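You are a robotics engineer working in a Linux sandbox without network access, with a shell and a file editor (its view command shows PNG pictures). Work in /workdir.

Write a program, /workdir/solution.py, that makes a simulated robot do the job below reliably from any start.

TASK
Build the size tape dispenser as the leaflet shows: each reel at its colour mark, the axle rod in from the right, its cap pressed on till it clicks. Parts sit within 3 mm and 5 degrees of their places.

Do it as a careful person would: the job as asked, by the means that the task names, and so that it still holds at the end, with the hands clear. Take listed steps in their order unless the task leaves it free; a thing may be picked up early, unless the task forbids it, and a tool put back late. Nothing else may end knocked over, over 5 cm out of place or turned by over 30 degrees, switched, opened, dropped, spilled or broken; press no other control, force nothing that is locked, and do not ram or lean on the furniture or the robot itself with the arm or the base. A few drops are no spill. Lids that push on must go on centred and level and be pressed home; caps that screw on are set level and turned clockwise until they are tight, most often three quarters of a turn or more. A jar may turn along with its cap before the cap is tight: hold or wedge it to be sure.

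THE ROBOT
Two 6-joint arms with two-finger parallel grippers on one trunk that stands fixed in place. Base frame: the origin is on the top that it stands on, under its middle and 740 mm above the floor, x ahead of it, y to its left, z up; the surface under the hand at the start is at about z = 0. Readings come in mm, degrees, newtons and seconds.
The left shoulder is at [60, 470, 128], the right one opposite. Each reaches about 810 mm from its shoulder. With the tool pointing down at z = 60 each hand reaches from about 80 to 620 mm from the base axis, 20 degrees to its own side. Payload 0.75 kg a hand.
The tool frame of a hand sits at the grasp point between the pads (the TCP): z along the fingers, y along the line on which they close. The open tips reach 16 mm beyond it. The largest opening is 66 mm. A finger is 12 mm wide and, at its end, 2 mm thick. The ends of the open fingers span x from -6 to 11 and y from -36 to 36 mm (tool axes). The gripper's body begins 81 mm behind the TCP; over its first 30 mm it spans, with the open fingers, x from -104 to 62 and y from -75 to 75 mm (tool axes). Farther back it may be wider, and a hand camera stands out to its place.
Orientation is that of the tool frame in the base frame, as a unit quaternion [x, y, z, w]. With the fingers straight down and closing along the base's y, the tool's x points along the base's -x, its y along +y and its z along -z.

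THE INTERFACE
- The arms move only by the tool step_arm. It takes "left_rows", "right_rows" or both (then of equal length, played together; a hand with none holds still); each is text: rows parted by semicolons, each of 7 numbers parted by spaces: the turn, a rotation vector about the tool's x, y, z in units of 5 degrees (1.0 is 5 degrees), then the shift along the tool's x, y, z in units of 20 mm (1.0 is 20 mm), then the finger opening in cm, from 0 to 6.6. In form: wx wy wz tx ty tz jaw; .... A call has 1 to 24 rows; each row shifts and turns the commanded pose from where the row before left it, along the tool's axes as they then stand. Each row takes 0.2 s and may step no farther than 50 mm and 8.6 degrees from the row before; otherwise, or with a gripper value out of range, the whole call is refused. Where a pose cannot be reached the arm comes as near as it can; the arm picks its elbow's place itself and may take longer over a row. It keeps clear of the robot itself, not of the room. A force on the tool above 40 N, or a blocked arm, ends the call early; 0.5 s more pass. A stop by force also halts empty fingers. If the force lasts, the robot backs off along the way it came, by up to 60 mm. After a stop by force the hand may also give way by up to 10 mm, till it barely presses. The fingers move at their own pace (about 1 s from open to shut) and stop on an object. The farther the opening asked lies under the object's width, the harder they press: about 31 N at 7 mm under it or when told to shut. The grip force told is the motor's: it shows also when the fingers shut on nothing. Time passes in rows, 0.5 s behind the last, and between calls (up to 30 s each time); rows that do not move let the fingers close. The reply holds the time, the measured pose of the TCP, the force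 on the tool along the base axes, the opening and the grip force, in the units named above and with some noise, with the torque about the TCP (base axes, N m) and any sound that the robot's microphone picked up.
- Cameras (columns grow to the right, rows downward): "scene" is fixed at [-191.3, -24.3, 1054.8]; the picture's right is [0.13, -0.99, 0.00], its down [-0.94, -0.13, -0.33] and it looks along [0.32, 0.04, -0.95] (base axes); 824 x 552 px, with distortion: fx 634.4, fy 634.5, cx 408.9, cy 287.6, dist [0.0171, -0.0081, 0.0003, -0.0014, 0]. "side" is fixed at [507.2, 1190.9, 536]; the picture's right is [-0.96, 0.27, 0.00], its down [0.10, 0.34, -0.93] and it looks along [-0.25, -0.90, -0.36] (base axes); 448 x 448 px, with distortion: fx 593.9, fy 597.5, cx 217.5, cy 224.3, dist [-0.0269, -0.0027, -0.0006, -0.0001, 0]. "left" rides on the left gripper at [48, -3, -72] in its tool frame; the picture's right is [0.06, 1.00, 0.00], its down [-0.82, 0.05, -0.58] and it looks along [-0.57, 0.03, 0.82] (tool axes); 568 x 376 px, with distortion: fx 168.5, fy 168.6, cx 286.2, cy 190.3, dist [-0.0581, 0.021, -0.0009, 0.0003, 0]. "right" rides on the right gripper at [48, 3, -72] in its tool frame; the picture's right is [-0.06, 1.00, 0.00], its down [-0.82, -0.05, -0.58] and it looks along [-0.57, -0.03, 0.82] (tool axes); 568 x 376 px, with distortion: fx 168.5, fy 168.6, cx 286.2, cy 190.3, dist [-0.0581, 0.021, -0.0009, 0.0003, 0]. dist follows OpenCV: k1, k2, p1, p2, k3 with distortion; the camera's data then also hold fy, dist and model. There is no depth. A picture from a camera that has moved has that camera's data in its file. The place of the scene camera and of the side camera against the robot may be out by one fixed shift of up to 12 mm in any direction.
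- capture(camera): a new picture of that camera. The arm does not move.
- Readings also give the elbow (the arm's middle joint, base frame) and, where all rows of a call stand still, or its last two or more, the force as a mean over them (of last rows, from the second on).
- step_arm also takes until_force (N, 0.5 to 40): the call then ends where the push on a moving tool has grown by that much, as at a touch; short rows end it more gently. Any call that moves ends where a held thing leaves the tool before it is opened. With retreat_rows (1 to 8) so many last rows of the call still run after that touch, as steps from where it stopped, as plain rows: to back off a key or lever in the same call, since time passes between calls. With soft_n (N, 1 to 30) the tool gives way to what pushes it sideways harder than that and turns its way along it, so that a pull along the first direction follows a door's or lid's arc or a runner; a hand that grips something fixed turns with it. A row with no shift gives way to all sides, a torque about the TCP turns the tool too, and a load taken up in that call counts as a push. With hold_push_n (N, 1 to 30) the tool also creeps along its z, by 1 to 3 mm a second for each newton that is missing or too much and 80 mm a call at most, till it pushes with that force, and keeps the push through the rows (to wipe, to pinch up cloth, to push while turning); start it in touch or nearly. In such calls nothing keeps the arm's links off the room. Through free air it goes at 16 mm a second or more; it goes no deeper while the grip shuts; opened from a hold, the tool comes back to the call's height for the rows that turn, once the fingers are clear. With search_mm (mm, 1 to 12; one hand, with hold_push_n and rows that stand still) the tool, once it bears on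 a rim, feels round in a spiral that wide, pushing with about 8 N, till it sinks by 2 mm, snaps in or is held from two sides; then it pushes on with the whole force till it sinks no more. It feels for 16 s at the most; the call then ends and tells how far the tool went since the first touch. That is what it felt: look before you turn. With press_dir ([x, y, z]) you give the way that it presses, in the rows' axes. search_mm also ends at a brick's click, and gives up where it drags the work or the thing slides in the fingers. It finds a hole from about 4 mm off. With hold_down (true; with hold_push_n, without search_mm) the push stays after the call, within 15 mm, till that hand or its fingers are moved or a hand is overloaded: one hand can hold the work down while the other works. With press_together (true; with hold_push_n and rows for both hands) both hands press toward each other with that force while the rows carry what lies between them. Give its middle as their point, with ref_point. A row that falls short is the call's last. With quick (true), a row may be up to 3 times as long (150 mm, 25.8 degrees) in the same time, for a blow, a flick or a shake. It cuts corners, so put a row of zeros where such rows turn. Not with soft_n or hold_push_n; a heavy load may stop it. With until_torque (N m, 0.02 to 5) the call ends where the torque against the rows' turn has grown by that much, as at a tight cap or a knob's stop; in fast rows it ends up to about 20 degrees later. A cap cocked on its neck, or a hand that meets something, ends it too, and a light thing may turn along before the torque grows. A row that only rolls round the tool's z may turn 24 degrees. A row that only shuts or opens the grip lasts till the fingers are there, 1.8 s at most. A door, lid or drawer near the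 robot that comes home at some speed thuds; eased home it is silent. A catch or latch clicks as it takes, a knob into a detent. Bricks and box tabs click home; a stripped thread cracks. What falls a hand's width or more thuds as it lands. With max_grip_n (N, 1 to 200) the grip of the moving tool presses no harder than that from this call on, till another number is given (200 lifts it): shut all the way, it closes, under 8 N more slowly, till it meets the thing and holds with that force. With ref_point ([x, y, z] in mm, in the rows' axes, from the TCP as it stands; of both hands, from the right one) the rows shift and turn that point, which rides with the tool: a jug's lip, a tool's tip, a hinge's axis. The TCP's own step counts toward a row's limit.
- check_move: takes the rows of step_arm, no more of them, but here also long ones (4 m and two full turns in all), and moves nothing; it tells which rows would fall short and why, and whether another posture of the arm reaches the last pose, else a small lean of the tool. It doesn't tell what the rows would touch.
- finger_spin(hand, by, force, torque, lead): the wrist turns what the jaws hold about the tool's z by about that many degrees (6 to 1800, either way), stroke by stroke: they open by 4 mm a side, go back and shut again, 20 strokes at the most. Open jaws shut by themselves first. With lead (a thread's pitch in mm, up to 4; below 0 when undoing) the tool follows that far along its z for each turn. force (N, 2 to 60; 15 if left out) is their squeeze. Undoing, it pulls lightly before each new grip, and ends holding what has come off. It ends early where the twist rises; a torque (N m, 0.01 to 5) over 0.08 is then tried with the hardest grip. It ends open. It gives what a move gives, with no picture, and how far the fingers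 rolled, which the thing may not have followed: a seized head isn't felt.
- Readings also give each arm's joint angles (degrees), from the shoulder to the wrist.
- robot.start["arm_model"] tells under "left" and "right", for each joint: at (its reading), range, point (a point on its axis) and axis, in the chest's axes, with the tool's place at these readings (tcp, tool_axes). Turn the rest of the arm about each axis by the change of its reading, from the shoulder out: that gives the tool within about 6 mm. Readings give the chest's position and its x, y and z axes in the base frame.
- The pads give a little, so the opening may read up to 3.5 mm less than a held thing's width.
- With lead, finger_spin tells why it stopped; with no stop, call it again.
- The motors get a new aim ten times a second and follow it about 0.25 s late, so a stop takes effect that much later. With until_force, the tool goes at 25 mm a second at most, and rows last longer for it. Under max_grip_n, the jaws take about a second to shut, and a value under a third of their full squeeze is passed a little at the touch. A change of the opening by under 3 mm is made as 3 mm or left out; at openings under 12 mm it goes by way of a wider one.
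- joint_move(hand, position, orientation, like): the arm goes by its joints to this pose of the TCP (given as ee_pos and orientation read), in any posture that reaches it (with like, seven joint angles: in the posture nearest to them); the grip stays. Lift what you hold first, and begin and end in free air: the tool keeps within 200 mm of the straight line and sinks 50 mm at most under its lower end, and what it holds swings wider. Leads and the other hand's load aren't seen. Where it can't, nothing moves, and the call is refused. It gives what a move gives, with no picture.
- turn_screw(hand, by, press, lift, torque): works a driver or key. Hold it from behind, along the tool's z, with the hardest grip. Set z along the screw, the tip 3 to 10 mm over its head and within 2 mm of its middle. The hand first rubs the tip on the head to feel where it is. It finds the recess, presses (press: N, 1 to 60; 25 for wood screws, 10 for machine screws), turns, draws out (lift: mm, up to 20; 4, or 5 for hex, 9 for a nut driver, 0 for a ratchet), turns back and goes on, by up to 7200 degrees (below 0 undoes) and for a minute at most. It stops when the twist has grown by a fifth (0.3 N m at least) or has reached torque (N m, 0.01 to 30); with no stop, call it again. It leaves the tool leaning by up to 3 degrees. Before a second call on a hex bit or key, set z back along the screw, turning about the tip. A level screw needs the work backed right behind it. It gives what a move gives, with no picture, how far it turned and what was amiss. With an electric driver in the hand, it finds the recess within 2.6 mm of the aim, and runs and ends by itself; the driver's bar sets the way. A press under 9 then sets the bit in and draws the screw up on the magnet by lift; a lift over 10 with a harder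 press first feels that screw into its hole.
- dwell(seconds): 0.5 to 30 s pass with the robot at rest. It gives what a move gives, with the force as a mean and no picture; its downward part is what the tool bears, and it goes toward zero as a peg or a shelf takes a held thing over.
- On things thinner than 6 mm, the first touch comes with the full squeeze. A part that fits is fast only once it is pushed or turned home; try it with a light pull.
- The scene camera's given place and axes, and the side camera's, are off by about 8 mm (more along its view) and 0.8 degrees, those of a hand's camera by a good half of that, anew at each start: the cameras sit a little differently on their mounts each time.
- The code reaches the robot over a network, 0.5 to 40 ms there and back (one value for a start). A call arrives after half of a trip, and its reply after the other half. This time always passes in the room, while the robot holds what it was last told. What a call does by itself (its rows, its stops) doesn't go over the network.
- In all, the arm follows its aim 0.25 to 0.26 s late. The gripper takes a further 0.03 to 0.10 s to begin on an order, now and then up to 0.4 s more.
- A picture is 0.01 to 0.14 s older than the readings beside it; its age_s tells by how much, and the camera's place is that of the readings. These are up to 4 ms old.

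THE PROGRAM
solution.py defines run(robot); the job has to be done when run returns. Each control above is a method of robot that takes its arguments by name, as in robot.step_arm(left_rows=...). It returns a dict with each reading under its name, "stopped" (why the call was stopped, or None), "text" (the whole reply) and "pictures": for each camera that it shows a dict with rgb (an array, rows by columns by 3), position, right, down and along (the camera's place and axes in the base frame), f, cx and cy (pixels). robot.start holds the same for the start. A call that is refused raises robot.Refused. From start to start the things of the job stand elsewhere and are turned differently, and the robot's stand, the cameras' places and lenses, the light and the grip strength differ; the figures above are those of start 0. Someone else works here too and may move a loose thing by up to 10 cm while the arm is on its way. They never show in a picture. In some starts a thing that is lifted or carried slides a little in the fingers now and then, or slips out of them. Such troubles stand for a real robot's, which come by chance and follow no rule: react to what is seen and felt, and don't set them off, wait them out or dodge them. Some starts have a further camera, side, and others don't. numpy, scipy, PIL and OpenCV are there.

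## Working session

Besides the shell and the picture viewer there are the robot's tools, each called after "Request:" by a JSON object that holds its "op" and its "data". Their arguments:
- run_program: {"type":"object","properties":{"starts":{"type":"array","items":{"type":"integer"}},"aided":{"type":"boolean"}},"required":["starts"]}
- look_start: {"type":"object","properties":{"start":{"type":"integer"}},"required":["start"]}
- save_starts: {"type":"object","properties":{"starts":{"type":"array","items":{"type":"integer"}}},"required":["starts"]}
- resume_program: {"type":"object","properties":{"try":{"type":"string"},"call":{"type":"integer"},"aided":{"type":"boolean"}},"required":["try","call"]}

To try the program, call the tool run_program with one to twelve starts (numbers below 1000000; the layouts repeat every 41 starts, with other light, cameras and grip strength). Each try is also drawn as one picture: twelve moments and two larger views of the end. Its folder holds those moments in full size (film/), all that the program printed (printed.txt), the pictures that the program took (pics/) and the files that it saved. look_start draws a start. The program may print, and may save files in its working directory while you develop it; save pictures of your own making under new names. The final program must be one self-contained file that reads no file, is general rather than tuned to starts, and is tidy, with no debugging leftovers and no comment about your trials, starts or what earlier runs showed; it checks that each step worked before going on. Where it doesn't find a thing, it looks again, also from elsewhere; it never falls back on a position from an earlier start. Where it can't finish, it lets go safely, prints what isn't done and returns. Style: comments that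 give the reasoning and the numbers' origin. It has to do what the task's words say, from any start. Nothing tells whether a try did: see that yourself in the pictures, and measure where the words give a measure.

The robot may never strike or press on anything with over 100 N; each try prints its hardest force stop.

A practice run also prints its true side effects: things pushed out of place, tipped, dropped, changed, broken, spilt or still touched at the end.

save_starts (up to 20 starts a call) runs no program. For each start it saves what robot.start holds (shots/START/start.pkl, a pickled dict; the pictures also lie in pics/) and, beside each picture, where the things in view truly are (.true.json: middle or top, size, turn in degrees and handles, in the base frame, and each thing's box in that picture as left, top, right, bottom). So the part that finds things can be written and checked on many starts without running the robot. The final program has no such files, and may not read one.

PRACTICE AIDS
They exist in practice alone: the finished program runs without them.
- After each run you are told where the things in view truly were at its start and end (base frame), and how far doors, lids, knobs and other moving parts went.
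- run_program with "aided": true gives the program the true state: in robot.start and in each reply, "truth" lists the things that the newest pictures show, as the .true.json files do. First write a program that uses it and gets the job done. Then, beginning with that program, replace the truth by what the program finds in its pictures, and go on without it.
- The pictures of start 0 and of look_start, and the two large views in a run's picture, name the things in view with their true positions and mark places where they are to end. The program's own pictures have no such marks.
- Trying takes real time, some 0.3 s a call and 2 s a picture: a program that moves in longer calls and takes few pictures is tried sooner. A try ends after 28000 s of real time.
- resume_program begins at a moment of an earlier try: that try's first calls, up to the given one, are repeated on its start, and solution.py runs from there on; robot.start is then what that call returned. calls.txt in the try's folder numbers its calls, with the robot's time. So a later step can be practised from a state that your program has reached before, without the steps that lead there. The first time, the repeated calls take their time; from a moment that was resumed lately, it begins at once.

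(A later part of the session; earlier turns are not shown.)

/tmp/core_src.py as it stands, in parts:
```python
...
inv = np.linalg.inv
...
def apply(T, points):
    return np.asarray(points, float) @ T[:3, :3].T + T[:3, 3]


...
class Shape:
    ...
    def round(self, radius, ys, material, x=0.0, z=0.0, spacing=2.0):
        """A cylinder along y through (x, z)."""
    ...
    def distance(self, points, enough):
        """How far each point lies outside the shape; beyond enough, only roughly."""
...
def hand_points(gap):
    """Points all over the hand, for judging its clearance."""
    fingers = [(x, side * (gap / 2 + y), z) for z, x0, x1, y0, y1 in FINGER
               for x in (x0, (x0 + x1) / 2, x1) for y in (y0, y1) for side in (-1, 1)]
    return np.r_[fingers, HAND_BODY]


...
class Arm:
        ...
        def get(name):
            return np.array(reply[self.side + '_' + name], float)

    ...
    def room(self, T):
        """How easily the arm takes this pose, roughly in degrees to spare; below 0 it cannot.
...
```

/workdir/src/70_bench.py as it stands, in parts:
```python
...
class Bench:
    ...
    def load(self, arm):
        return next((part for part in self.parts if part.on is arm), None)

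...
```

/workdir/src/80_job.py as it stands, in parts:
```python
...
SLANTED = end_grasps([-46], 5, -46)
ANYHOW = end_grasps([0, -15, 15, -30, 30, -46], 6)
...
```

```bash
cd /workdir && cat src/80_job.py dev/debug.py dev/run1.py dev/tv.py dev/core.py dev/tune.py dev/t.py
```

```text
# ---------------------------------------------------------------------------
# The job
# ---------------------------------------------------------------------------

def end_grasps(tilts, past, preferred=0):
    """For a round part that stands on end: from all sides, tilted from its axis. With a tilt
    below 0 the camera is on the low side. The fingertips reach this far past its middle."""
    return [(inv(LYING) @ turn('z', yaw) @ turn('y', tilt) @ DOWN @ shift(-3, 0, past - 16), ((tilt - preferred) / 60) ** 2)
            for tilt in tilts for yaw in range(0, 360, 20)]


def side_grasp(y, side, tilt, past, x=3.0):
    """For a round part that lies level: from above, y along it, the camera toward -side * y."""
    return shift(y=y) @ turn('z', 90 * side) @ turn('y', tilt) @ DOWN @ shift(-x, 0, past - 16)


REEL_GRASP = side_grasp(0, 1, 0, 2.5, 0.5)
SLANTED = end_grasps([-46], 5, -46)
ANYHOW = end_grasps([0, -15, 15, -30, 30, -46], 6)


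class Job(Bench):
    def see(self, arm, carrier, doubts=None):
        """A close look at the base or the holder. If it is not where it was, it is sought in the picture."""
        pic = arm.picture()
        for again in (False, True):
            carrier.put(flattened(carrier.T))
            bodies = self.measure(pic, {carrier: ON_TABLE, **(doubts or {})})
            own = [b for part, b in bodies.items() if b.used and (part is carrier or part.on is carrier)]
            if sum(b.match * b.seen for b in own) > max(0.5 * sum(b.seen for b in own), 40):
                carrier.put(bodies[carrier].T)
                return bodies
            if again or not self.spot(pic, carrier, 120, 3, 0.2):
                raise Trouble('the %s is not where it was' % carrier.name)

    # ----- dividers -----

    def divider_grasp(self, arm, places):
        """How to hold a divider so that the arm reaches it at all these places, or None.

        The hand leans toward the robot, in the divider's plane: the arm reaches
        farther so, and the camera sees the near edge down to the slot.
        """
        grasps = [(shift(z=29) @ turn('y', -lean) @ DOWN @ shift(x=-2), ((lean - 18) / 35) ** 2)
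                  for lean in (0, 9, 18, 27, 36)]
        costs = [cost + sum(self.strain(arm, T @ G) for T in places) for G, cost in grasps]
        return grasps[int(np.argmin(costs))][0] if min(costs) < np.inf else None

    def slot(self, y):
        return self.base.T @ shift(AXLE_X, y, AXLE_Z)

    def draw_divider(self, arm, part, G):
        """Takes a divider out of the holder or the base."""
        carrier = part.on
        arm.jaw = 26
        for _ in range(4):
            hover = shift(z=38) @ part.T @ G
            self.travel(arm, arm.within_reach(hover))
            body = self.see(arm, carrier, {part: (2, 0.5, 0.4, 1.5, 0.3, 0.5)})[part]
            part.put(body.T, carrier)
            if norm((shift(z=38) @ part.T @ G - hover)[:3, 3]) < 8:
                break
        if body.match < 0.4:
            raise Trouble('no divider is seen in that slot')
        T = part.T @ G
        self.approach(arm, shift(z=3) @ T)
        arm.settle(T, 0.7)
        self.take(arm, part, part.width)
        start = arm.T
        arm.line(shift(z=8) @ start, 3, touching=True)
        arm.line(arm.within_reach(shift(z=22) @ start), 6)

    def insert_divider(self, arm, part, y):
        """Lowers the held divider into a slot, whose mouth lies 10.5 mm above its floor."""
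        def goal(height, aside=0.0):
            return self.slot(y) @ shift(0, aside, height) @ inv(part.local)

        self.travel(arm, arm.within_reach(goal(30)))
        for aside in (0, 0, 1.2, -1.2, 0):
            for _ in range(4):
                body = self.see(arm, self.base, {part: (2, 0.3, 1.5, 0.4, 1.5, 0.4)})[part]
                if body.match > 0.4:
                    part.put(body.T, arm)
                feet = apply(part.local, [(-50, 0, -40), (50, 0, -40)])
                off = arm.miss(goal(18.5), feet, UP)
                note('off', off, pose_step(inv(self.slot(y)) @ part.T))
                if off < 2.5:
                    break
                arm.settle(goal(18.5), 1.5, feet)
            arm.line(goal(15.5, aside))
            miss = arm.settle(goal(13, aside), 0.9, feet)
            heights = []
            for height in (8.5, 4.5):
                arm.line(goal(height, aside), 4, touching=True)
                heights.append(pose_step(inv(self.slot(y)) @ part.T))
            note('miss', miss, *heights)
            if heights[-1][2] < 7.5:
                break
            arm.line(goal(18.5))
        else:
            raise Trouble('the divider does not enter its slot')
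        arm.line(goal(-3), 4, touching=True)
        note('down', pose_step(inv(self.slot(y)) @ part.T), arm.force)
        arm.line(arm.T, touching=True)
        arm.grip(24)
        part.put(self.slot(y), self.base)
        arm.line(arm.within_reach(shift(z=38) @ arm.T), 12)
        body = self.see(arm, self.base, {part: (2, 0.5, 3, 2, 2, 0.5)})[part]
        off = pose_step(inv(self.slot(y)) @ body.T)
        note('seated', off, body.spread)
        part.seated = True

    def seat_divider(self, part, y):
        """The dividers lie on the left. Those for slots beyond the left arm's reach are
        stood in a nearer slot, and the right arm takes them on from there."""
        free = [s for s in SLOTS if not any(d.on is self.base and abs(d.local[1, 3] - s) < 5 for d in self.dividers)]
        for first in sorted(free, key=lambda s: abs(s - y)):
            G = self.divider_grasp(self.left, [part.T, self.slot(first)])
            H = self.divider_grasp(self.right, [self.slot(first), self.slot(y)])
            if G is not None and (first == y or H is not None):
                break
        else:
            raise Trouble('no arm reaches that slot')
        self.draw_divider(self.left, part, G)
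        self.insert_divider(self.left, part, first)
        if first != y:
            self.park(self.left)
            self.draw_divider(self.right, part, H)
            self.insert_divider(self.right, part, y)
            self.park(self.right)

    # ----- reels -----

    def fetch_slanted(self, arm, part):
        """Takes a part that stands on end with the hand slanted by 46 degrees, so that a quarter
        turn lays its axis level. If there is no room for that, it is first carried to a free place."""
        if self.choose(arm, part, SLANTED)[1] > 2.0:
            helper = min(self.arms, key=lambda a: self.choose(a, part, ANYHOW)[1])
            self.park(self.other(helper))
            self.fetch(helper, part, ANYHOW)
            up = np.sign(part.T[2, 1])
            height = part.shape.points[:, 1].max()

            def cost_of(poses):
                costs = [self.effort(helper, [P @ inv(part.local)], OPEN) for P in poses]
                P = poses[int(np.argmin(costs))]
                return min(costs) + (self.choose(arm, part, SLANTED, pose(P[:3, 3]) @ LYING)[1] if min(costs) < np.inf else 0), P

            P = self.free_place(part, (170, 70) if arm is not helper else (190, 260 * arm.sign),
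                                lambda x, y: [shift(x, y, height) @ turn('z', yaw) @ turn('x', 90 * up)
                                              for yaw in range(0, 360, 30)], cost_of)
            self.set_down(helper, part, P)
            part.put(pose(part.T[:3, 3]) @ LYING)
            helper.line(helper.within_reach(shift(z=40) @ helper.T), 12)
        self.park(self.other(arm))
        self.fetch(arm, part, SLANTED)

    def bay(self, colour):
        return self.base.T @ shift(AXLE_X, BAYS[colour], 49)

    def upright_hold(self, arm, colour):
        """The best way to stand a reel in its bay: the cost, and the reel's pose there. The fingers
        pass before and behind the reel; the hand may lean a little toward the robot for more reach."""
        options = [self.bay(colour) @ turn('y', -lean) @ turn('z', yaw) for lean in (0, 8, 16) for yaw in (0, 180)]
        costs = [self.effort(arm, [shift(z=25) @ P @ REEL_GRASP], OPEN, self.parts) + (1 - P[2, 2]) * 15 for P in options]
        return min(costs), options[int(np.argmin(costs))]

    def stand_reel(self, arm, part):
        """Stands the held reel on the table and, with the open fingers keeping it from
        rolling off, swings the hand upright about it and takes it again."""
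        G = REEL_GRASP
        # A reel is the same from both ends, so its y may be counted either way.
        if part.local[0, 1] * inv(G)[0, 1] < 0:
            part.local = part.local @ turn('z', 180)

        def cost_of(poses):
            costs = [self.effort(arm, [P @ inv(part.local), P @ G], OPEN) for P in poses]
            return min(costs), poses[int(np.argmin(costs))]

        P = self.free_place(part, (200, 230 * arm.sign),
                            lambda x, y: [level_pose(x, y, yaw) @ shift(z=28) for yaw in range(0, 360, 30)], cost_of)
        self.set_down(arm, part, P)
        arm.line(shift(z=2) @ part.T @ G, 14, about=inv(G)[:3, 3])
        body = self.measure(arm.picture(), {part: (4, 2, 1.5, 1, 0, 3)})[part]
        note('stood', pose_step(inv(part.T) @ body.T))
        if body.match < 0.45:
            raise Trouble('the %s did not stand' % part.name)
        part.put(body.T)
        arm.settle(part.T @ G, 0.9, [inv(G)[:3, 3]])
        self.take(arm, part, part.width)
        arm.line(shift(z=25) @ arm.T, 10)

    def seat_reel(self, colour):
        part = self.reels[colour]
        arm = min(self.arms, key=lambda a: self.upright_hold(a, colour)[0] + 0.3 * (a is self.left))
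        self.fetch_slanted(arm, part)
        self.stand_reel(arm, part)

        def goal(height):
            return shift(z=height) @ self.upright_hold(arm, colour)[1] @ inv(part.local)

        # At 70 mm the reel is just above the dividers; at 35 it hangs between them, still clear of the ribs.
        self.travel(arm, arm.within_reach(goal(72)))
        for height in (68, 25):
            body = self.see(arm, self.base, {part: IN_HAND})[part]
            note('hold', pose_step(inv(part.T) @ body.T), 'at', pose_step(inv(self.bay(colour)) @ body.T))
            if body.match > 0.45:
                part.put(body.T, arm)
            if height > 50:
                arm.settle(arm.within_reach(goal(height)), 1.5, [part.local[:3, 3]])
                self.approach(arm, goal(25))
        self.lower(arm, part, self.upright_hold(arm, colour)[1])
        arm.grip(OPEN)
        part.put(self.bay(colour), self.base)
        arm.line(arm.within_reach(shift(z=45) @ arm.T), 10)
        body = self.see(arm, self.base, {part: (2, 3, 3, 3, 0, 3)})[part]
        note('seated', pose_step(inv(self.bay(colour)) @ body.T), body.spread)
        part.seated = True


# ---- development only ----
import pickle, time, os
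from PIL import Image
np.set_printoptions(precision=2, suppress=True, linewidth=220)
DEV = dict(n=0, calls=0, time=0, truth=None)
def note(*a):
    print('[%d %ds]' % (DEV['calls'], DEV['time']), *[('%.2f' % x if isinstance(x, (float, np.floating)) else x) for x in a], flush=True)
def trace(tag, pics, bodies, ground='table'):
    pics = pics if isinstance(pics, list) else [pics]
    DEV['n'] += 1
    os.makedirs('tr', exist_ok=True)
    names = {id(v): k for k, v in globals().items() if isinstance(v, Shape)}
    names.update({id(v): 'REELS["%s"]' % k for k, v in REELS.items()})
    def on(b): return None if b.on is None else ('p', pics.index(b.on)) if b.on in pics else ('b', bodies.index(b.on)) if b.on in bodies else None
    pickle.dump(dict(tag=tag, ground=ground, pics=[{k: v for k, v in p.__dict__.items() if k not in ('features', '_tints', 'blind', 'rgb')} | dict(blind=np.packbits(p.blind), png=cv2.imencode('.png', p.rgb)[1]) for p in pics],
                     bodies=[dict(shape=names.get(id(b.shape)) or b.shape.__dict__, T=b.T, sigma=b.sigma, used=b.used, on=on(b), seen=b.seen, match=b.match) for b in bodies], truth=DEV['truth']), open('tr/%03d.pkl' % DEV['n'], 'wb'))
    note('  #%d' % DEV['n'], tag, ' '.join('%s %d/%.2f' % (names.get(id(b.shape), '?')[:10].replace('REELS["', ''), b.seen, b.match) for b in bodies if b.used))
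class Spy:
    def __init__(self, robot): self._r = robot; self.start = robot.start; self.Refused = robot.Refused
    def __getattr__(self, name):
        f = getattr(self._r, name)
        def call(**k):
            r = f(**k); DEV['calls'] += 1
            DEV['time'] = r.get('time', DEV['time'])
            if r.get('truth'): DEV['truth'] = r['truth']
            extra = {a: b for a, b in r.items() if not a.startswith(('left_', 'right_', 'chest', 'left joints', 'right joints')) and a not in ('text', 'time', 'truth', 'pictures') and b}
            if extra: note('   reply', name, extra)
            return r
        return call
def checkpoint(job, tag):
    r = job.robot
    job.robot = None
    for a in job.arms: a.robot = None; a.reply = {k: v for k, v in a.reply.items() if k not in ('pictures', 'truth')}
    names = {id(v): k for k, v in globals().items() if isinstance(v, Shape)}
    names.update({id(v): 'REELS["%s"]' % k for k, v in REELS.items()})
    import io
    class P(pickle.Pickler):
        def persistent_id(self, o):
            if isinstance(o, Shape) and id(o) in names: return names[id(o)]
            if isinstance(o, type) and o.__name__ in ('Job', 'Arm', 'Part', 'Shape'): return o.__name__
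    f = io.BytesIO(); P(f, 2).dump(job)
    open('cp_%04d_%s.pkl' % (DEV['calls'], tag), 'wb').write(f.getvalue())
    job.robot = r
    for a in job.arms: a.robot = r
    note('checkpoint', tag)
def restore(robot, data):
    import io, base64
    class U(pickle.Unpickler):
        def persistent_load(self, name): return eval(name)
    job = U(io.BytesIO(base64.b64decode(data))).load()
    job.robot = robot
    for a in job.arms: a.robot = robot
    return job
def run(robot):
    robot=Spy(robot)
    if 'STATE' in globals(): job=restore(robot,STATE)
    else:
        job=Job(robot);job.survey();checkpoint(job,'survey')
    try:
        for part,y in zip(job.dividers,SLOTS[::-1]):
            if not part.seated: job.seat_divider(part,y);checkpoint(job,'div')
        for c in COLOURS:
            if not job.reels[c].seated: job.seat_reel(c);checkpoint(job,c)
        for a in job.arms: job.park(a)
    except Trouble as e: note('TROUBLE',e)
"""tv.py run n [n...] : overlay of traces"""
from core import *
import core
from common import mont,save,glob,pickle
def loadtr(run,n):
    d=pickle.load(open(glob.glob('/workdir/runs/%s*/tr/%03d.pkl'%(run,n))[0],'rb'))
    pics=[]
    for p in d['pics']:
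        q=Picture.__new__(Picture);q.__dict__.update(p)
        q.rgb=cv2.imdecode(p['png'],1);q.blind=np.unpackbits(p['blind'])[:q.height*q.width].reshape(q.height,q.width)>0
        q.features=cv2.GaussianBlur(q.rgb.astype(np.float32)@OPPONENT.T,(0,0),0.6);q._tints=None;pics.append(q)
    bodies=[]
    for b in d['bodies']:
        if isinstance(b['shape'],str): s=eval(b['shape'],core.__dict__)
        else: s=Shape();s.__dict__.update(b['shape'])
        B=Body(s,b['T'],b['sigma'],None,b['used']);B.name=b['shape'] if isinstance(b['shape'],str) else '?';B.seen,B.match=b['seen'],b['match'];bodies.append(B)
    for b,B in zip(d['bodies'],bodies):
        if b['on']: B.on=(pics if b['on'][0]=='p' else bodies)[b['on'][1]]
    return pics,bodies,d
if __name__=='__main__':
    args=sys.argv[1:];raw='-r' in args;full='-f' in args;args=[a for a in args if a[0]!='-']
    ims=[];lab=[]
    for a in args:
        if not a.isdigit() or a is args[0]: run=a;continue
        pics,bodies,d=loadtr(run,int(a))
        for p in pics:
            im=overlay(p,bodies,3,(0,0,p.width,p.height) if full else None)
            if raw: im=(255*(p.rgb/255.)**(1/1.3)).astype(np.uint8)
            f=min(900/im.shape[1],640/im.shape[0]);ims.append(cv2.resize(im,None,fx=f,fy=f,interpolation=cv2.INTER_AREA if f<1 else cv2.INTER_CUBIC));lab.append(a+' '+d['tag'])
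    mont(ims,2 if len(ims)>1 else 1,'a.png',lab=lab)
import glob,types,sys
src=''.join(open(f).read() for f in sorted(glob.glob('/workdir/src/[1-9]*.py')))
open('/tmp/core_src.py','w').write(src)
exec(compile(src,'/tmp/core_src.py','exec'),globals())
def overlay(pic,bodies,sc=3,box=None,ground='table',gain=1.3):
    owner,points,across,step=visible_edges(pic,bodies,ground)
    uv=pic.project(points);off,w=nearest_edges(pic,uv,across,step,1.5)
    if box is None:
        lo=np.maximum(uv.min(0)-15,0).astype(int);hi=np.minimum(uv.max(0)+15,[pic.width,pic.height]).astype(int)
    else: lo=np.array(box[:2]);hi=np.array(box[2:])
    im=cv2.resize(pic.rgb[lo[1]:hi[1],lo[0]:hi[0]],None,fx=sc,fy=sc,interpolation=cv2.INTER_CUBIC)
    im=np.ascontiguousarray((255*(im/255.)**(1/gain)).astype(np.uint8))
    for p,o,k in zip((uv-lo+.5)*sc-.5,off,w):
        c=(0,255,0) if k>.3 and abs(o)<.9 else (255,0,255)
        cv2.circle(im,(int(p[0]*16),int(p[1]*16)),16,c,-1,cv2.LINE_AA,4)
    return im
from tv import *
import inspect
from scipy.spatial import cKDTree
def tune(make,name,sets,free,fixed={},its=4,sig=(2,2,2,1,1,1),start={}):
    P={k:v.default for k,v in inspect.signature(make).parameters.items() if v.default is not inspect._empty};P.update(start)
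    for it in range(its):
        S=make(**fixed,**P);Sd=[make(**fixed,**{**P,k:P[k]+1e-3}) for k in free]
        H=np.eye(len(free))*.3;g=np.zeros(len(free));M=[]
        for pics,bodies in sets:
            mine=[b for b in bodies if b.name==name and b.used]
            for b in bodies:
                if b.name==name: b.shape=S
                b.on=None;b.sigma=np.array(sig,float)*b.used
            for p in pics: p.sigma=np.zeros(6)
            fit(pics,bodies,(2.5,1.5))
            p=pics[0];owner,points,across,step=visible_edges(p,bodies,'table')
            for b in mine:
                m=owner==bodies.index(b)
                if m.sum()<30: continue
                M.append(b.match)
                eye=apply(inv(b.T),p.T[:3,3]);E=S.edges(eye)[0];idx=cKDTree(E).query(apply(inv(b.T),points[m]))[1]
                uv=p.project(points[m]);off,w=nearest_edges(p,uv,across[m],step[m],2.5);w=w/(1+(off/1.0)**2)**2
                def J_(Q): return ((p.project(Q)-uv)*across[m]).sum(1)*1e3
                Jp=[]
                for s in Sd:
                    e=s.edges(eye)[0]
                    Jp.append(J_(apply(b.T,e[idx])) if len(e)==len(E) else 0*off)
                Jp=np.array(Jp).T
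                Jb=np.array([J_(apply(b.T@step_pose(1e-3*e),E[idx])) for e in np.eye(6)]).T
                A=np.linalg.inv((Jb.T*w)@Jb+np.eye(6)*.3);C=(Jp.T*w)@Jb
                H+=(Jp.T*w)@Jp-C@A@C.T;g+=(Jp.T*w)@off-C@A@((Jb.T*w)@off)
        x=np.linalg.solve(H,g)
        for k,d in zip(free,x): P[k]=round(P[k]+1.3*d,2)
        print(len(M),round(np.mean(M),3),{k:float(P[k]) for k in free})
    print(np.sqrt(np.diag(np.linalg.inv(H))))
    return P
from tv import *
from common import ticks
def prect(p,T,o,u,v,w,h,res):
    U,V=np.meshgrid(np.arange(0,w,res),np.arange(0,h,res))
    P=np.asarray(o,float)+U[...,None]*np.asarray(u,float)+V[...,None]*np.asarray(v,float)
    uv=p.project(apply(T,P)).astype(np.float32)
    return (255*(cv2.remap(p.rgb,uv[...,0],uv[...,1],cv2.INTER_CUBIC)/255.)**(1/1.3)).astype(np.uint8)
if __name__=='__main__':
  ims=[];lab=[]
  for run,n,k in (('013_start8',21,2),('013_start8',17,2),('013_start3',38,2),('013_start3',38,1),('013_start3',34,1),('013_start3',17,2)):
    pics,bodies,d=loadtr(run,n);p=pics[0]
    D=[b for b in bodies if b.name=='DIVIDER' and b.used][k]
    side=np.sign(apply(inv(D.T),p.T[:3,3])[1])
    ims.append(ticks(prect(p,D.T,(-60,3*side,45),(1,0,0),(0,0,-1),120,90,.14),-60,45,.14,1,-1,5));lab.append(n)
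  mont(ims,2,'a.png',lab=lab)
```

View /workdir/start0/pics/000_scene.png

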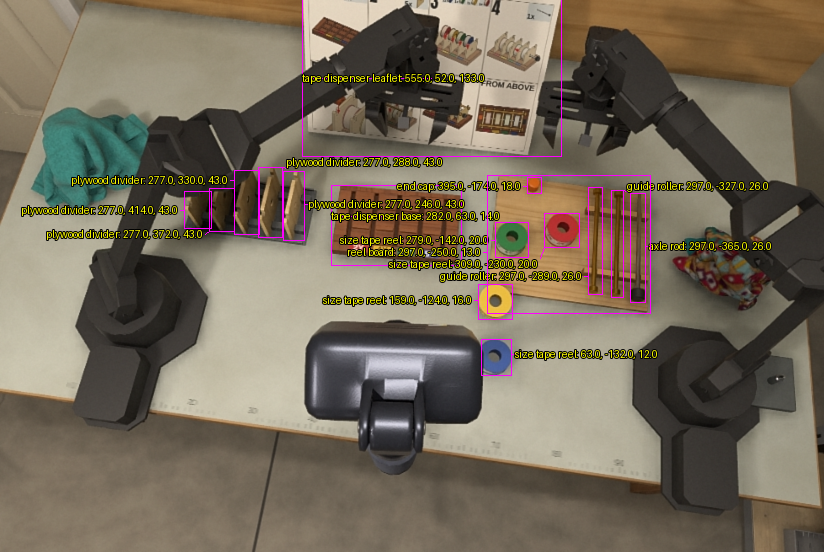

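```bash
cd /workdir && ls v runs runs/014_start8 && tail -30 runs/014_start8/printed.txt && cat dev/common.py dev/layouts.py
```

```text
runs:
003_start5
004_start5
005_start3
006_start38
006_start8
007_start3
007_start8
008_start28
008_start38
008_start6
009_start3
010_start3
011_start3
012_start3
012_start8
013_start3
013_start8
014_start3
014_start8

runs/014_start8:
calls.txt
cp_0056_survey.pkl
cp_0085_div.pkl
cp_0114_div.pkl
cp_0142_div.pkl
cp_0172_div.pkl
cp_0199_div.pkl
film
film.png
pics
printed.txt
solution.py
tr

v:
a.png
b.png
leaf.png
m0.png
m1.png
[133 188s]   #27 base+divider BASE 424/0.76 DIVIDER 100/0.60 DIVIDER 113/0.51 DIVIDER 61/0.66
[133 188s] off 1.37 [ 1.15  0.26 17.49  0.32 -0.08  0.01]
[136 192s] miss 0.84 [-0.68  0.36  8.79 -0.29 -0.21 -0.07] [ 0.08 -0.19  6.8  -0.44 -0.01  0.01]
[137 193s] down [ 0.18 -0.29  0.03 -0.61 -0.16  0.24] [0.8 0.3 5.8]
[142 197s]   #28 base+divider BASE 478/0.76 DIVIDER 125/0.70 DIVIDER 120/0.56 DIVIDER 105/0.90
[142 197s] seated [ 0.05 -0.05  0.07  0.24  0.07  0.08] [0.94 0.42 1.09 0.79 1.03 0.22]
[142 197s] checkpoint div
[146 203s]   #29 holder+divider HOLDER 403/0.89 DIVIDER 72/0.89 DIVIDER 160/0.87
[150 208s] took divider 5.20
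[157 216s]   #30 base+divider BASE 287/0.64 DIVIDER 78/0.77 DIVIDER 122/0.83 DIVIDER 112/0.71 DIVIDER 63/0.62
[157 216s] off 5.52 [ 2.01 -1.29 30.52  0.19 -0.34  0.21]
[160 219s]   #31 base+divider BASE 273/0.66 DIVIDER 26/0.88 DIVIDER 92/0.80 DIVIDER 116/0.54 DIVIDER 65/0.57
[160 219s] off 1.01 [-0.13  0.64 17.98  0.27  0.15 -0.15]
[166 225s] miss 0.47 [ 0.45 -0.51 10.28 -0.02 -0.3   0.11] [ 0.16 -0.61  4.71 -0.07  0.11  0.08]
[167 226s] down [ 0.63 -1.57 -0.36 -0.2  -0.24 -0.04] [ 0.4 -2.6 10.3]
[172 230s]   #32 base+divider BASE 328/0.61 DIVIDER 89/0.72 DIVIDER 119/0.84 DIVIDER 107/0.66 DIVIDER 102/0.87
[172 230s] seated [ 0.51  0.    0.01 -0.02 -0.09 -0.  ] [0.83 0.4  0.95 0.76 0.94 0.24]
[172 230s] checkpoint div
[176 237s]   #33 holder+divider HOLDER 455/0.93 DIVIDER 89/0.70
[180 241s] took divider 5.20
[187 249s]   #34 base+divider BASE 173/0.51 DIVIDER 35/0.46 DIVIDER 84/0.90 DIVIDER 127/0.83 DIVIDER 110/0.73 DIVIDER 63/0.57
[187 249s] off 5.86 [ 2.1  -1.24 31.59 -0.01 -0.05  0.31]
[190 253s]   #35 base+divider BASE 157/0.53 DIVIDER 0/0.00 DIVIDER 23/1.00 DIVIDER 92/0.78 DIVIDER 105/0.54 DIVIDER 67/0.51
[190 253s] off 1.22 [ 0.86  0.41 17.07  0.2   0.16  0.22]
[193 257s] miss 0.79 [-0.75  0.33  9.33 -0.23 -0.15 -0.06] [-0.34 -0.22  5.85 -0.06 -0.1  -0.12]
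[194 258s] down [-0.29  0.12  0.09 -0.4  -0.3   0.19] [ 0.1 -1.5  6.3]
[199 262s]   #36 base+divider BASE 194/0.49 DIVIDER 43/0.47 DIVIDER 90/0.93 DIVIDER 124/0.82 DIVIDER 114/0.62 DIVIDER 66/0.94
[199 262s] seated [-0.05  0.11 -0.15 -0.22 -0.11  0.06] [0.95 0.43 1.1  0.84 1.03 0.26]
[199 262s] checkpoint div
[199 262s] TROUBLE there is no room to grasp the red reel
import pickle,numpy as np,cv2,json,glob
from PIL import Image
def load(s): return pickle.load(open(f'/workdir/shots/{s}/start.pkl','rb'))
def truth(s):
    T={}
    for f in sorted(glob.glob(f'/workdir/shots/{s}/pics/*.true.json')):
        for x in json.load(open(f))['things']:
            T[(x['name'],tuple(x.get('centre',[0])))]=x
    return list(T.values())
def proj(p,P):
    P=np.asarray(P,float)-p['position']
    x=P@p['right'];y=P@p['down'];z=P@p['along']
    x=x/z;y=y/z
    k1,k2,p1,p2,k3=p['dist'];r2=x*x+y*y
    g=1+k1*r2+k2*r2*r2+k3*r2**3
    return np.stack([p['f']*(x*g+2*p1*x*y+p2*(r2+2*x*x))+p['cx'],p['fy']*(y*g+p1*(r2+2*y*y)+2*p2*x*y)+p['cy']],-1)
def rect(p,o,u,v,w,h,res):
    U,V=np.meshgrid(np.arange(0,w,res),np.arange(0,h,res))
    P=np.asarray(o,float)+U[...,None]*np.asarray(u,float)+V[...,None]*np.asarray(v,float)
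    uv=proj(p,P).astype(np.float32)
    return cv2.remap(p['rgb'],uv[...,0],uv[...,1],cv2.INTER_CUBIC)
def mont(ims,nc,path,sc=1.0,lab=None):
    ims=[cv2.resize(i,None,fx=sc,fy=sc,interpolation=cv2.INTER_CUBIC if sc>1 else cv2.INTER_AREA) if sc!=1 else i.copy() for i in ims]
    H=max(i.shape[0] for i in ims);W=max(i.shape[1] for i in ims)
    out=np.zeros((H*((len(ims)+nc-1)//nc),W*nc,3),np.uint8)
    for k,i in enumerate(ims):
        i=np.ascontiguousarray(i)
        cv2.putText(i,str(lab[k] if lab else k),(3,16),0,0.6,(255,255,0),1)
        out[k//nc*H:k//nc*H+i.shape[0],k%nc*W:k%nc*W+i.shape[1]]=i
    Image.fromarray(out).save('/workdir/v/'+path)
def crop(im,x0,y0,x1,y1,sc,gain=1.0,grid=20):
    c=cv2.resize(im[y0:y1,x0:x1],None,fx=sc,fy=sc,interpolation=cv2.INTER_CUBIC)
    c=np.ascontiguousarray((255*(c/255.)**(1/gain)).astype(np.uint8))
    if grid:
        for x in range(-(-x0//grid)*grid,x1,grid):
            X=int((x-x0+0.5)*sc); cv2.line(c,(X,0),(X,8),(0,255,255),1); cv2.putText(c,str(x),(X-12,20),0,0.35,(0,255,255),1)
        for y in range(-(-y0//grid)*grid,y1,grid):
            Y=int((y-y0+0.5)*sc); cv2.line(c,(0,Y),(8,Y),(0,255,255),1); cv2.putText(c,str(y),(10,Y+4),0,0.35,(0,255,255),1)
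    return c
def save(im,n): Image.fromarray(im).save('/workdir/v/'+n)
from scipy.spatial.transform import Rotation as Rot
from scipy.optimize import least_squares
from scipy.ndimage import map_coordinates,gaussian_filter
np.set_printoptions(precision=2,suppress=True,linewidth=200)
def campose(p):
    T=np.eye(4);T[:3,:3]=Rot.from_matrix(np.c_[p['right'],p['down'],p['along']]).as_matrix();T[:3,3]=p['position'];return T
def withpose(p,T):
    q=dict(p);q['right'],q['down'],q['along']=T[:3,:3].T;q['position']=T[:3,3];return q
def delta(x):
    T=np.eye(4);T[:3,:3]=Rot.from_rotvec(np.radians(x[3:6])).as_matrix();T[:3,3]=x[:3];return T
def pnp(p,P,uv,T0=None):
    T0=campose(p) if T0 is None else T0
    r=least_squares(lambda x:(proj(withpose(p,T0@delta(x)),P)-uv).ravel(),np.zeros(6))
    return withpose(p,T0@delta(r.x)),r
def ticks(im,x0,y0,res,sx=1,sy=1,step=10):
    im=np.ascontiguousarray(im)
    for v in range(-600,600,step):
        X=int(round((v-x0)*sx/res));Y=int(round((v-y0)*sy/res))
        if 0<=X<im.shape[1]: cv2.line(im,(X,0),(X,8),(0,255,255),1); cv2.putText(im,str(v),(X-10,20),0,0.35,(0,255,255),1)
        if 0<=Y<im.shape[0]: cv2.line(im,(0,Y),(8,Y),(0,255,255),1); cv2.putText(im,str(v),(10,Y+4),0,0.35,(0,255,255),1)
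    return im
def plot(series,xl,yl,size=(300,260),title=''):
    W,H=size;im=np.full((H,W,3),255,np.uint8)
    X=lambda x:int(np.clip((x-xl[0])/(xl[1]-xl[0]),0,1)*(W-1));Y=lambda y:int((1-np.clip((y-yl[0])/(yl[1]-yl[0]),0,1))*(H-1))
    for f in np.linspace(0,1,7):
        x=xl[0]+f*(xl[1]-xl[0]);y=yl[0]+f*(yl[1]-yl[0])
        cv2.line(im,(X(x),0),(X(x),H),(215,215,215));cv2.line(im,(0,Y(y)),(W,Y(y)),(215,215,215))
        cv2.putText(im,'%.3g'%x,(X(x)+1,H-3),0,.3,(0,0,0));cv2.putText(im,'%.3g'%y,(1,Y(y)-2),0,.3,(0,0,0))
    for (x,y),col in zip(series,[(255,0,0),(0,150,0),(0,0,255),(200,0,200),(0,170,170),(150,100,0)]*5):
        for a,b in zip(x,y): cv2.circle(im,(X(a),Y(b)),2,col,-1)
    cv2.putText(im,title,(50,14),0,.4,(0,0,0));return im
import sys; sys.path.insert(0,'/workdir/dev')
from common import *
def layout(s):
    d={}
    for t in truth(s): d.setdefault(t['name'],[]).append(t)
    return d
if __name__=='__main__':
  for s in range(40):
    d=layout(s)
    b=d['tape dispenser base'][0]
    dv=d['plywood divider']
    f=lambda t:'(%d,%d)'%tuple(t['centre'][:2])
    print(s,f(b),int(b['yaw']+90),'H',(int(np.mean([t['centre'][0] for t in dv])),int(np.mean([t['centre'][1] for t in dv]))),int(dv[0]['yaw']+90),'R',''.join(f(t)+('t' if t['tilt'] else '') for t in d['size tape reel']),'C',''.join(f(t) for t in d.get('end cap',[])),'rod',f(d['axle rod'][0]),'L',''.join(f(t) for t in d.get('tape dispenser leaflet',[])))
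```

View /workdir/v/leaf.png

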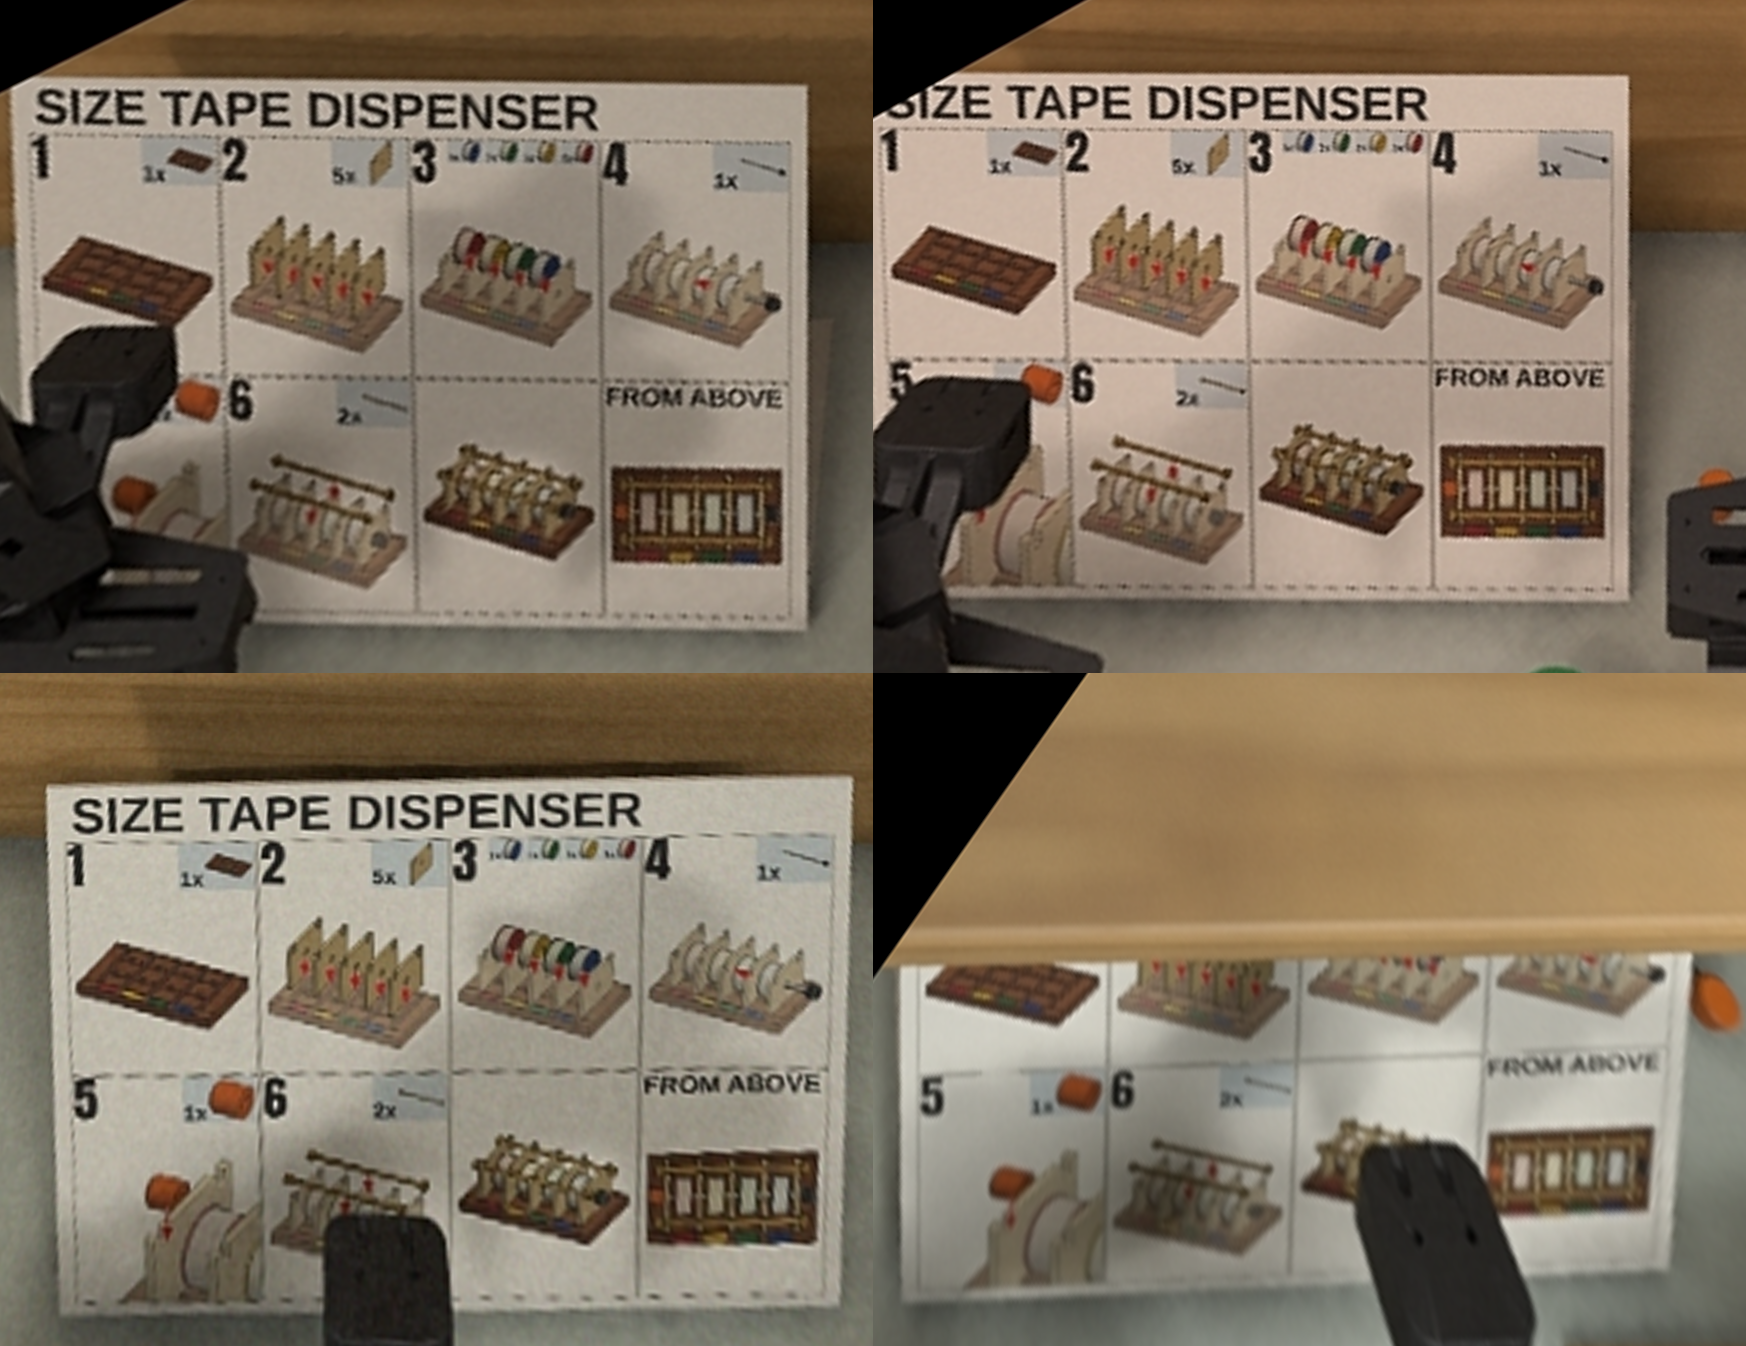

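```bash
cd /workdir/dev && cat > off.py <<'E'
"""offline helpers: load a checkpoint"""
from core import *
import core,pickle,io,time
np.set_printoptions(precision=2, suppress=True, linewidth=220)
def note(*a): print(*a)
core.note=note; core.trace=lambda *a,**k:None
def loadcp(path):
    class U(pickle.Unpickler):
        def persistent_load(self, name): return eval(name,core.__dict__)
    return U(open(path,'rb')).load()
def why(job,arm,T,gap,ignore=()):
    points = hand_points(gap); margins = np.where(points[:, 2] > -25, 2.5, 7.0); points=apply(T,points)
    r={'table':(points[:,2]-margins).min()}
    for p in job.parts+job.fixtures:
        if p not in ignore and p.on is not arm: r[p.name]=min(r.get(p.name,999),(p.shape.distance(apply(inv(p.T),points),30)-margins).min())
    return {k:round(float(v),1) for k,v in r.items() if v<16}
E
cat > t2.py <<'E'
from off import *
job=loadcp('../runs/014_start8/cp_0199_div.pkl')
for p in job.parts: print(p.name,p.T[:3,3],p.T[:3,1])
p=job.reels['red']
for G,c in SLANTED[::2]+ANYHOW[:18:3]:
    T=p.T@G
    print(T[:3,3],T[:3,2],round(job.right.room(T)),why(job,job.right,T,66,[p]))
E
python t2.py; python layouts.py
```

```text
base [287.85  45.95  -0.15] [ 0.01  1.   -0.  ]
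holder [278.35 330.75  -0.25] [-0.    1.    0.01]
board [ 296. -260.    0.] [0. 1. 0.]
divider [291.6  -38.02  50.31] [ 0.01  1.   -0.  ]
divider [291.85   3.98  50.27] [ 0.01  1.   -0.  ]
divider [292.1   45.98  50.23] [ 0.01  1.   -0.  ]
divider [292.36  87.98  50.18] [ 0.01  1.   -0.  ]
divider [292.61 129.98  50.14] [ 0.01  1.   -0.  ]
red reel [ 307.5 -235.    16. ] [0. 0. 1.]
yellow reel [ 215.  -127.5   16. ] [0. 0. 1.]
green reel [ 337.5 -115.    16. ] [0. 0. 1.]
blue reel [ 222.5 -235.    16. ] [0. 0. 1.]
rod [ 211. -375.   26.] [1. 0. 0.]
cap [ 460.  -172.5   16. ] [0. 0. 1.]
roller [ 296. -299.   26.] [1. 0. 0.]
roller [ 296. -337.   26.] [1. 0. 0.]
[ 301.67 -235.     25.8 ] [ 0.72  0.   -0.69] 30 {'table': 5.7, 'board': -2.3, 'blue reel': -5.2, 'roller': 1.0}
[ 303.03 -238.75   25.8 ] [ 0.55  0.46 -0.69] -2 {'table': 5.7, 'board': -2.3, 'blue reel': 0.7, 'roller': -3.9}
[ 306.49 -240.74   25.8 ] [ 0.12  0.71 -0.69] 25 {'table': 5.7, 'board': -2.3, 'blue reel': 6.5, 'roller': -6.2}
[ 310.41 -240.05   25.8 ] [-0.36  0.62 -0.69] 33 {'table': 5.7, 'board': -2.3, 'roller': -1.4}
[ 312.98 -236.99   25.8 ] [-0.68  0.25 -0.69] 22 {'table': 5.7, 'board': -2.3, 'roller': -0.6}
[ 312.98 -233.01   25.8 ] [-0.68 -0.25 -0.69] 3 {'table': 5.7, 'board': -2.3, 'green reel': 8.6, 'roller': 8.1}
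[ 310.41 -229.95   25.8 ] [-0.36 -0.62 -0.69] -1 {'table': 5.7, 'board': -2.3, 'green reel': -2.0}
[ 306.49 -229.26   25.8 ] [ 0.12 -0.71 -0.69] 19 {'table': 5.7, 'board': -2.3, 'green reel': 3.2, 'blue reel': 6.5}
[ 303.03 -231.25   25.8 ] [ 0.55 -0.46 -0.69] 32 {'table': 5.7, 'board': -2.3, 'yellow reel': 3.6, 'green reel': 11.5, 'blue reel': 0.7}
[ 310.5 -235.    26. ] [ 0.  0. -1.] 38 {'table': 7.5, 'board': -0.5, 'roller': 13.7}
[ 309.  -232.4   26. ] [ 0.  0. -1.] 38 {'table': 7.5, 'board': -0.5, 'blue reel': 13.2}
[ 306.  -232.4   26. ] [ 0.  0. -1.] 38 {'table': 7.5, 'board': -0.5, 'blue reel': 11.4}
[ 304.5 -235.    26. ] [ 0.  0. -1.] 33 {'table': 7.5, 'board': -0.5, 'roller': 13.7}
[ 306.  -237.6   26. ] [ 0.  0. -1.] 6 {'table': 7.5, 'board': -0.5, 'blue reel': 11.4}
[ 309.  -237.6   26. ] [ 0.  0. -1.] 38 {'table': 7.5, 'board': -0.5, 'blue reel': 13.2}
0 (282,63) 3 H (277, 330) 0 R (309,-230)(159,-124)t(279,-142)(63,-132) C (395,-174) rod (297,-365) L (555,52)
1 (281,75) 7 H (277, 330) 0 R (309,-230)(197,-132)(309,-148)(225,-230) C (545,-183) rod (297,-365) L (533,71)
2 (279,19) 9 H (277, 280) 0 R (296,-285)(165,-178)t(302,-203)(212,-279) C (472,-306) rod (275,-419) L (538,23)
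3 (337,0) 0 H (327, 280) 0 R (359,-280)(292,-162)(399,-186)(275,-280) C (546,-251) rod (347,-415) L (581,9)
4 (337,50) 0 H (324, 324) -3 R (348,-227)(270,-140)(424,-122)(264,-222) C (558,-209) rod (327,-362) L 
5 (328,25) 4 H (329, 285) -11 R (359,-280)(275,-198)(359,-198)(110,-212) C (421,-303) rod (347,-415) L (596,13)
6 (278,-61) -6 H (277, 230) 0 R (309,-330)(225,-248)(384,-247)(225,-330) C (483,-411) rod (297,-465) L 
7 (281,-43) 12 H (278, 235) -12 R (309,-330)(185,-210)t(309,-248)(225,-330) C (439,-305) rod (297,-465) L (541,-50)
8 (287,50) 0 H (277, 330) 0 R (309,-230)(217,-123)(339,-113)(225,-230) C (463,-168) rod (297,-365) L (542,80)
9 (282,4) 3 H (272, 289) -5 R (312,-275)(34,-153)(309,-193)(215,-262) C (372,-253) rod (304,-410) L (550,-19)
10 (336,19) -9 H (320, 285) -2 R (363,-275)(149,-201)(363,-193)(277,-219) C (458,-287) rod (351,-411) L (593,11)
11 (337,4) 0 H (331, 274) -20 R (359,-280)(275,-198)(359,-198)(275,-280) C (520,-268) rod (347,-415) L (577,26)
12 (334,5) 13 H (327, 280) 0 R (346,-283)(251,-184)(328,-182)(262,-289) C (436,-226) rod (343,-419) L (601,-15)
13 (337,0) 0 H (327, 280) 0 R (371,-286)(67,-192)(345,-205)(147,-195) C (430,-264) rod (360,-421) L (590,-10)
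14 (337,0) 0 H (323, 282) 0 R (359,-280)(205,-106)(400,-168)(86,-169) C (425,-282) rod (347,-415) L (605,-17)
15 (278,26) 1 H (275, 276) 0 R (309,-280)(170,-194)t(282,-150)t(56,-201) C (408,-294) rod (297,-415) L (555,22)
16 (331,-17) -4 H (327, 280) 0 R (354,-277)(266,-198)(425,-189)(270,-280) C (615,-257) rod (347,-413) L (585,25)
17 (331,24) 2 H (320, 288) -5 R (359,-280)(194,-92)(359,-198)(268,-262) C (495,-256) rod (347,-415) L (588,10)
18 (280,73) -5 H (267, 338) -15 R (309,-230)(219,-106)t(343,-106)t(225,-230) C (522,-226) rod (297,-365) L (542,23)
19 (285,4) -1 H (279, 274) -14 R (307,-279)(129,-119)(283,-181)(223,-277) C (399,-263) rod (292,-414) L 
20 (330,12) 10 H (327, 280) 0 R (355,-277)(305,-189)(423,-162)(272,-273) C (442,-289) rod (337,-412) L 
21 (333,-15) 0 H (327, 280) 0 R (350,-278)(260,-202)(362,-195)(266,-284) C (572,-244) rod (347,-414) L (599,30)
22 (337,0) 0 H (321, 270) -1 R (359,-280)(201,-151)(367,-181)(219,-243)t C (456,-243) rod (347,-415) L 
23 (336,20) -5 H (327, 280) 0 R (350,-286)(269,-172)(349,-204)(266,-287) C (485,-297) rod (340,-422) L (600,30)
24 (334,21) 1 H (327, 280) 0 R (359,-280)(205,-128)(359,-198)(275,-280) C (499,-267) rod (347,-415) L (592,-1)
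25 (278,-10) 2 H (277, 280) 0 R (309,-280)(225,-198)(317,-174)(225,-280) C (450,-296) rod (297,-415) L 
26 (337,0) 0 H (324, 276) -1 R (359,-280)(176,-164)(359,-198)(275,-280) C (442,-271) rod (347,-415) L (595,-8)
27 (331,76) 7 H (327, 330) 0 R (347,-226)(256,-151)(339,-144)(263,-233) C (506,-271) rod (347,-361) L (589,45)
28 (330,14) 26 H (327, 280) 0 R (358,-285)(242,-213)(343,-197)(275,-290) C (455,-264) rod (354,-421) L (597,-4)
29 (335,12) -3 H (322, 278) -1 R (359,-280)(308,-161)(430,-169)(275,-280) C (564,-242) rod (347,-415) L (585,14)
30 (328,17) 6 H (327, 280) 0 R (359,-280)(217,-219)t(330,-178)(94,-234) C (432,-240) rod (347,-415) L (598,-13)
31 (278,44) -18 H (277, 330) 0 R (297,-226)(214,-143)(298,-144)(213,-225) C (517,-264) rod (283,-361) L (519,33)
32 (337,0) 0 H (321, 291) -2 R (359,-280)(96,-121)(359,-198)(111,-318) C (420,-273) rod (347,-415) L (600,16)
33 (337,0) 0 H (321, 289) -1 R (359,-280)(275,-198)(401,-178)(275,-280) C (561,-256) rod (347,-415) L (603,2)
34 (331,16) -7 H (327, 280) 0 R (357,-277)(270,-160)(392,-183)(273,-269) C (453,-269) rod (333,-410) L (600,-3)
35 (329,6) -2 H (324, 286) 0 R (367,-284)(279,-186)(361,-168)(283,-286) C (426,-305) rod (358,-420) L (603,-22)
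36 (330,-9) -1 H (327, 280) 0 R (359,-280)(275,-198)(359,-198)(99,-304) C (456,-268) rod (347,-415) L (583,9)
37 (328,-8) 2 H (316, 275) -11 R (359,-280)(290,-175)(399,-181)(275,-280) C (540,-300) rod (347,-415) L (604,-16)
38 (287,0) 0 H (275, 282) -3 R (309,-280)(96,-138)(320,-173)(225,-280) C (370,-287) rod (297,-415) L (544,-7)
39 (335,20) -6 H (326, 287) 0 R (352,-284)(174,-122)(353,-168)(269,-288) C (452,-261) rod (348,-420) L (588,19)
```

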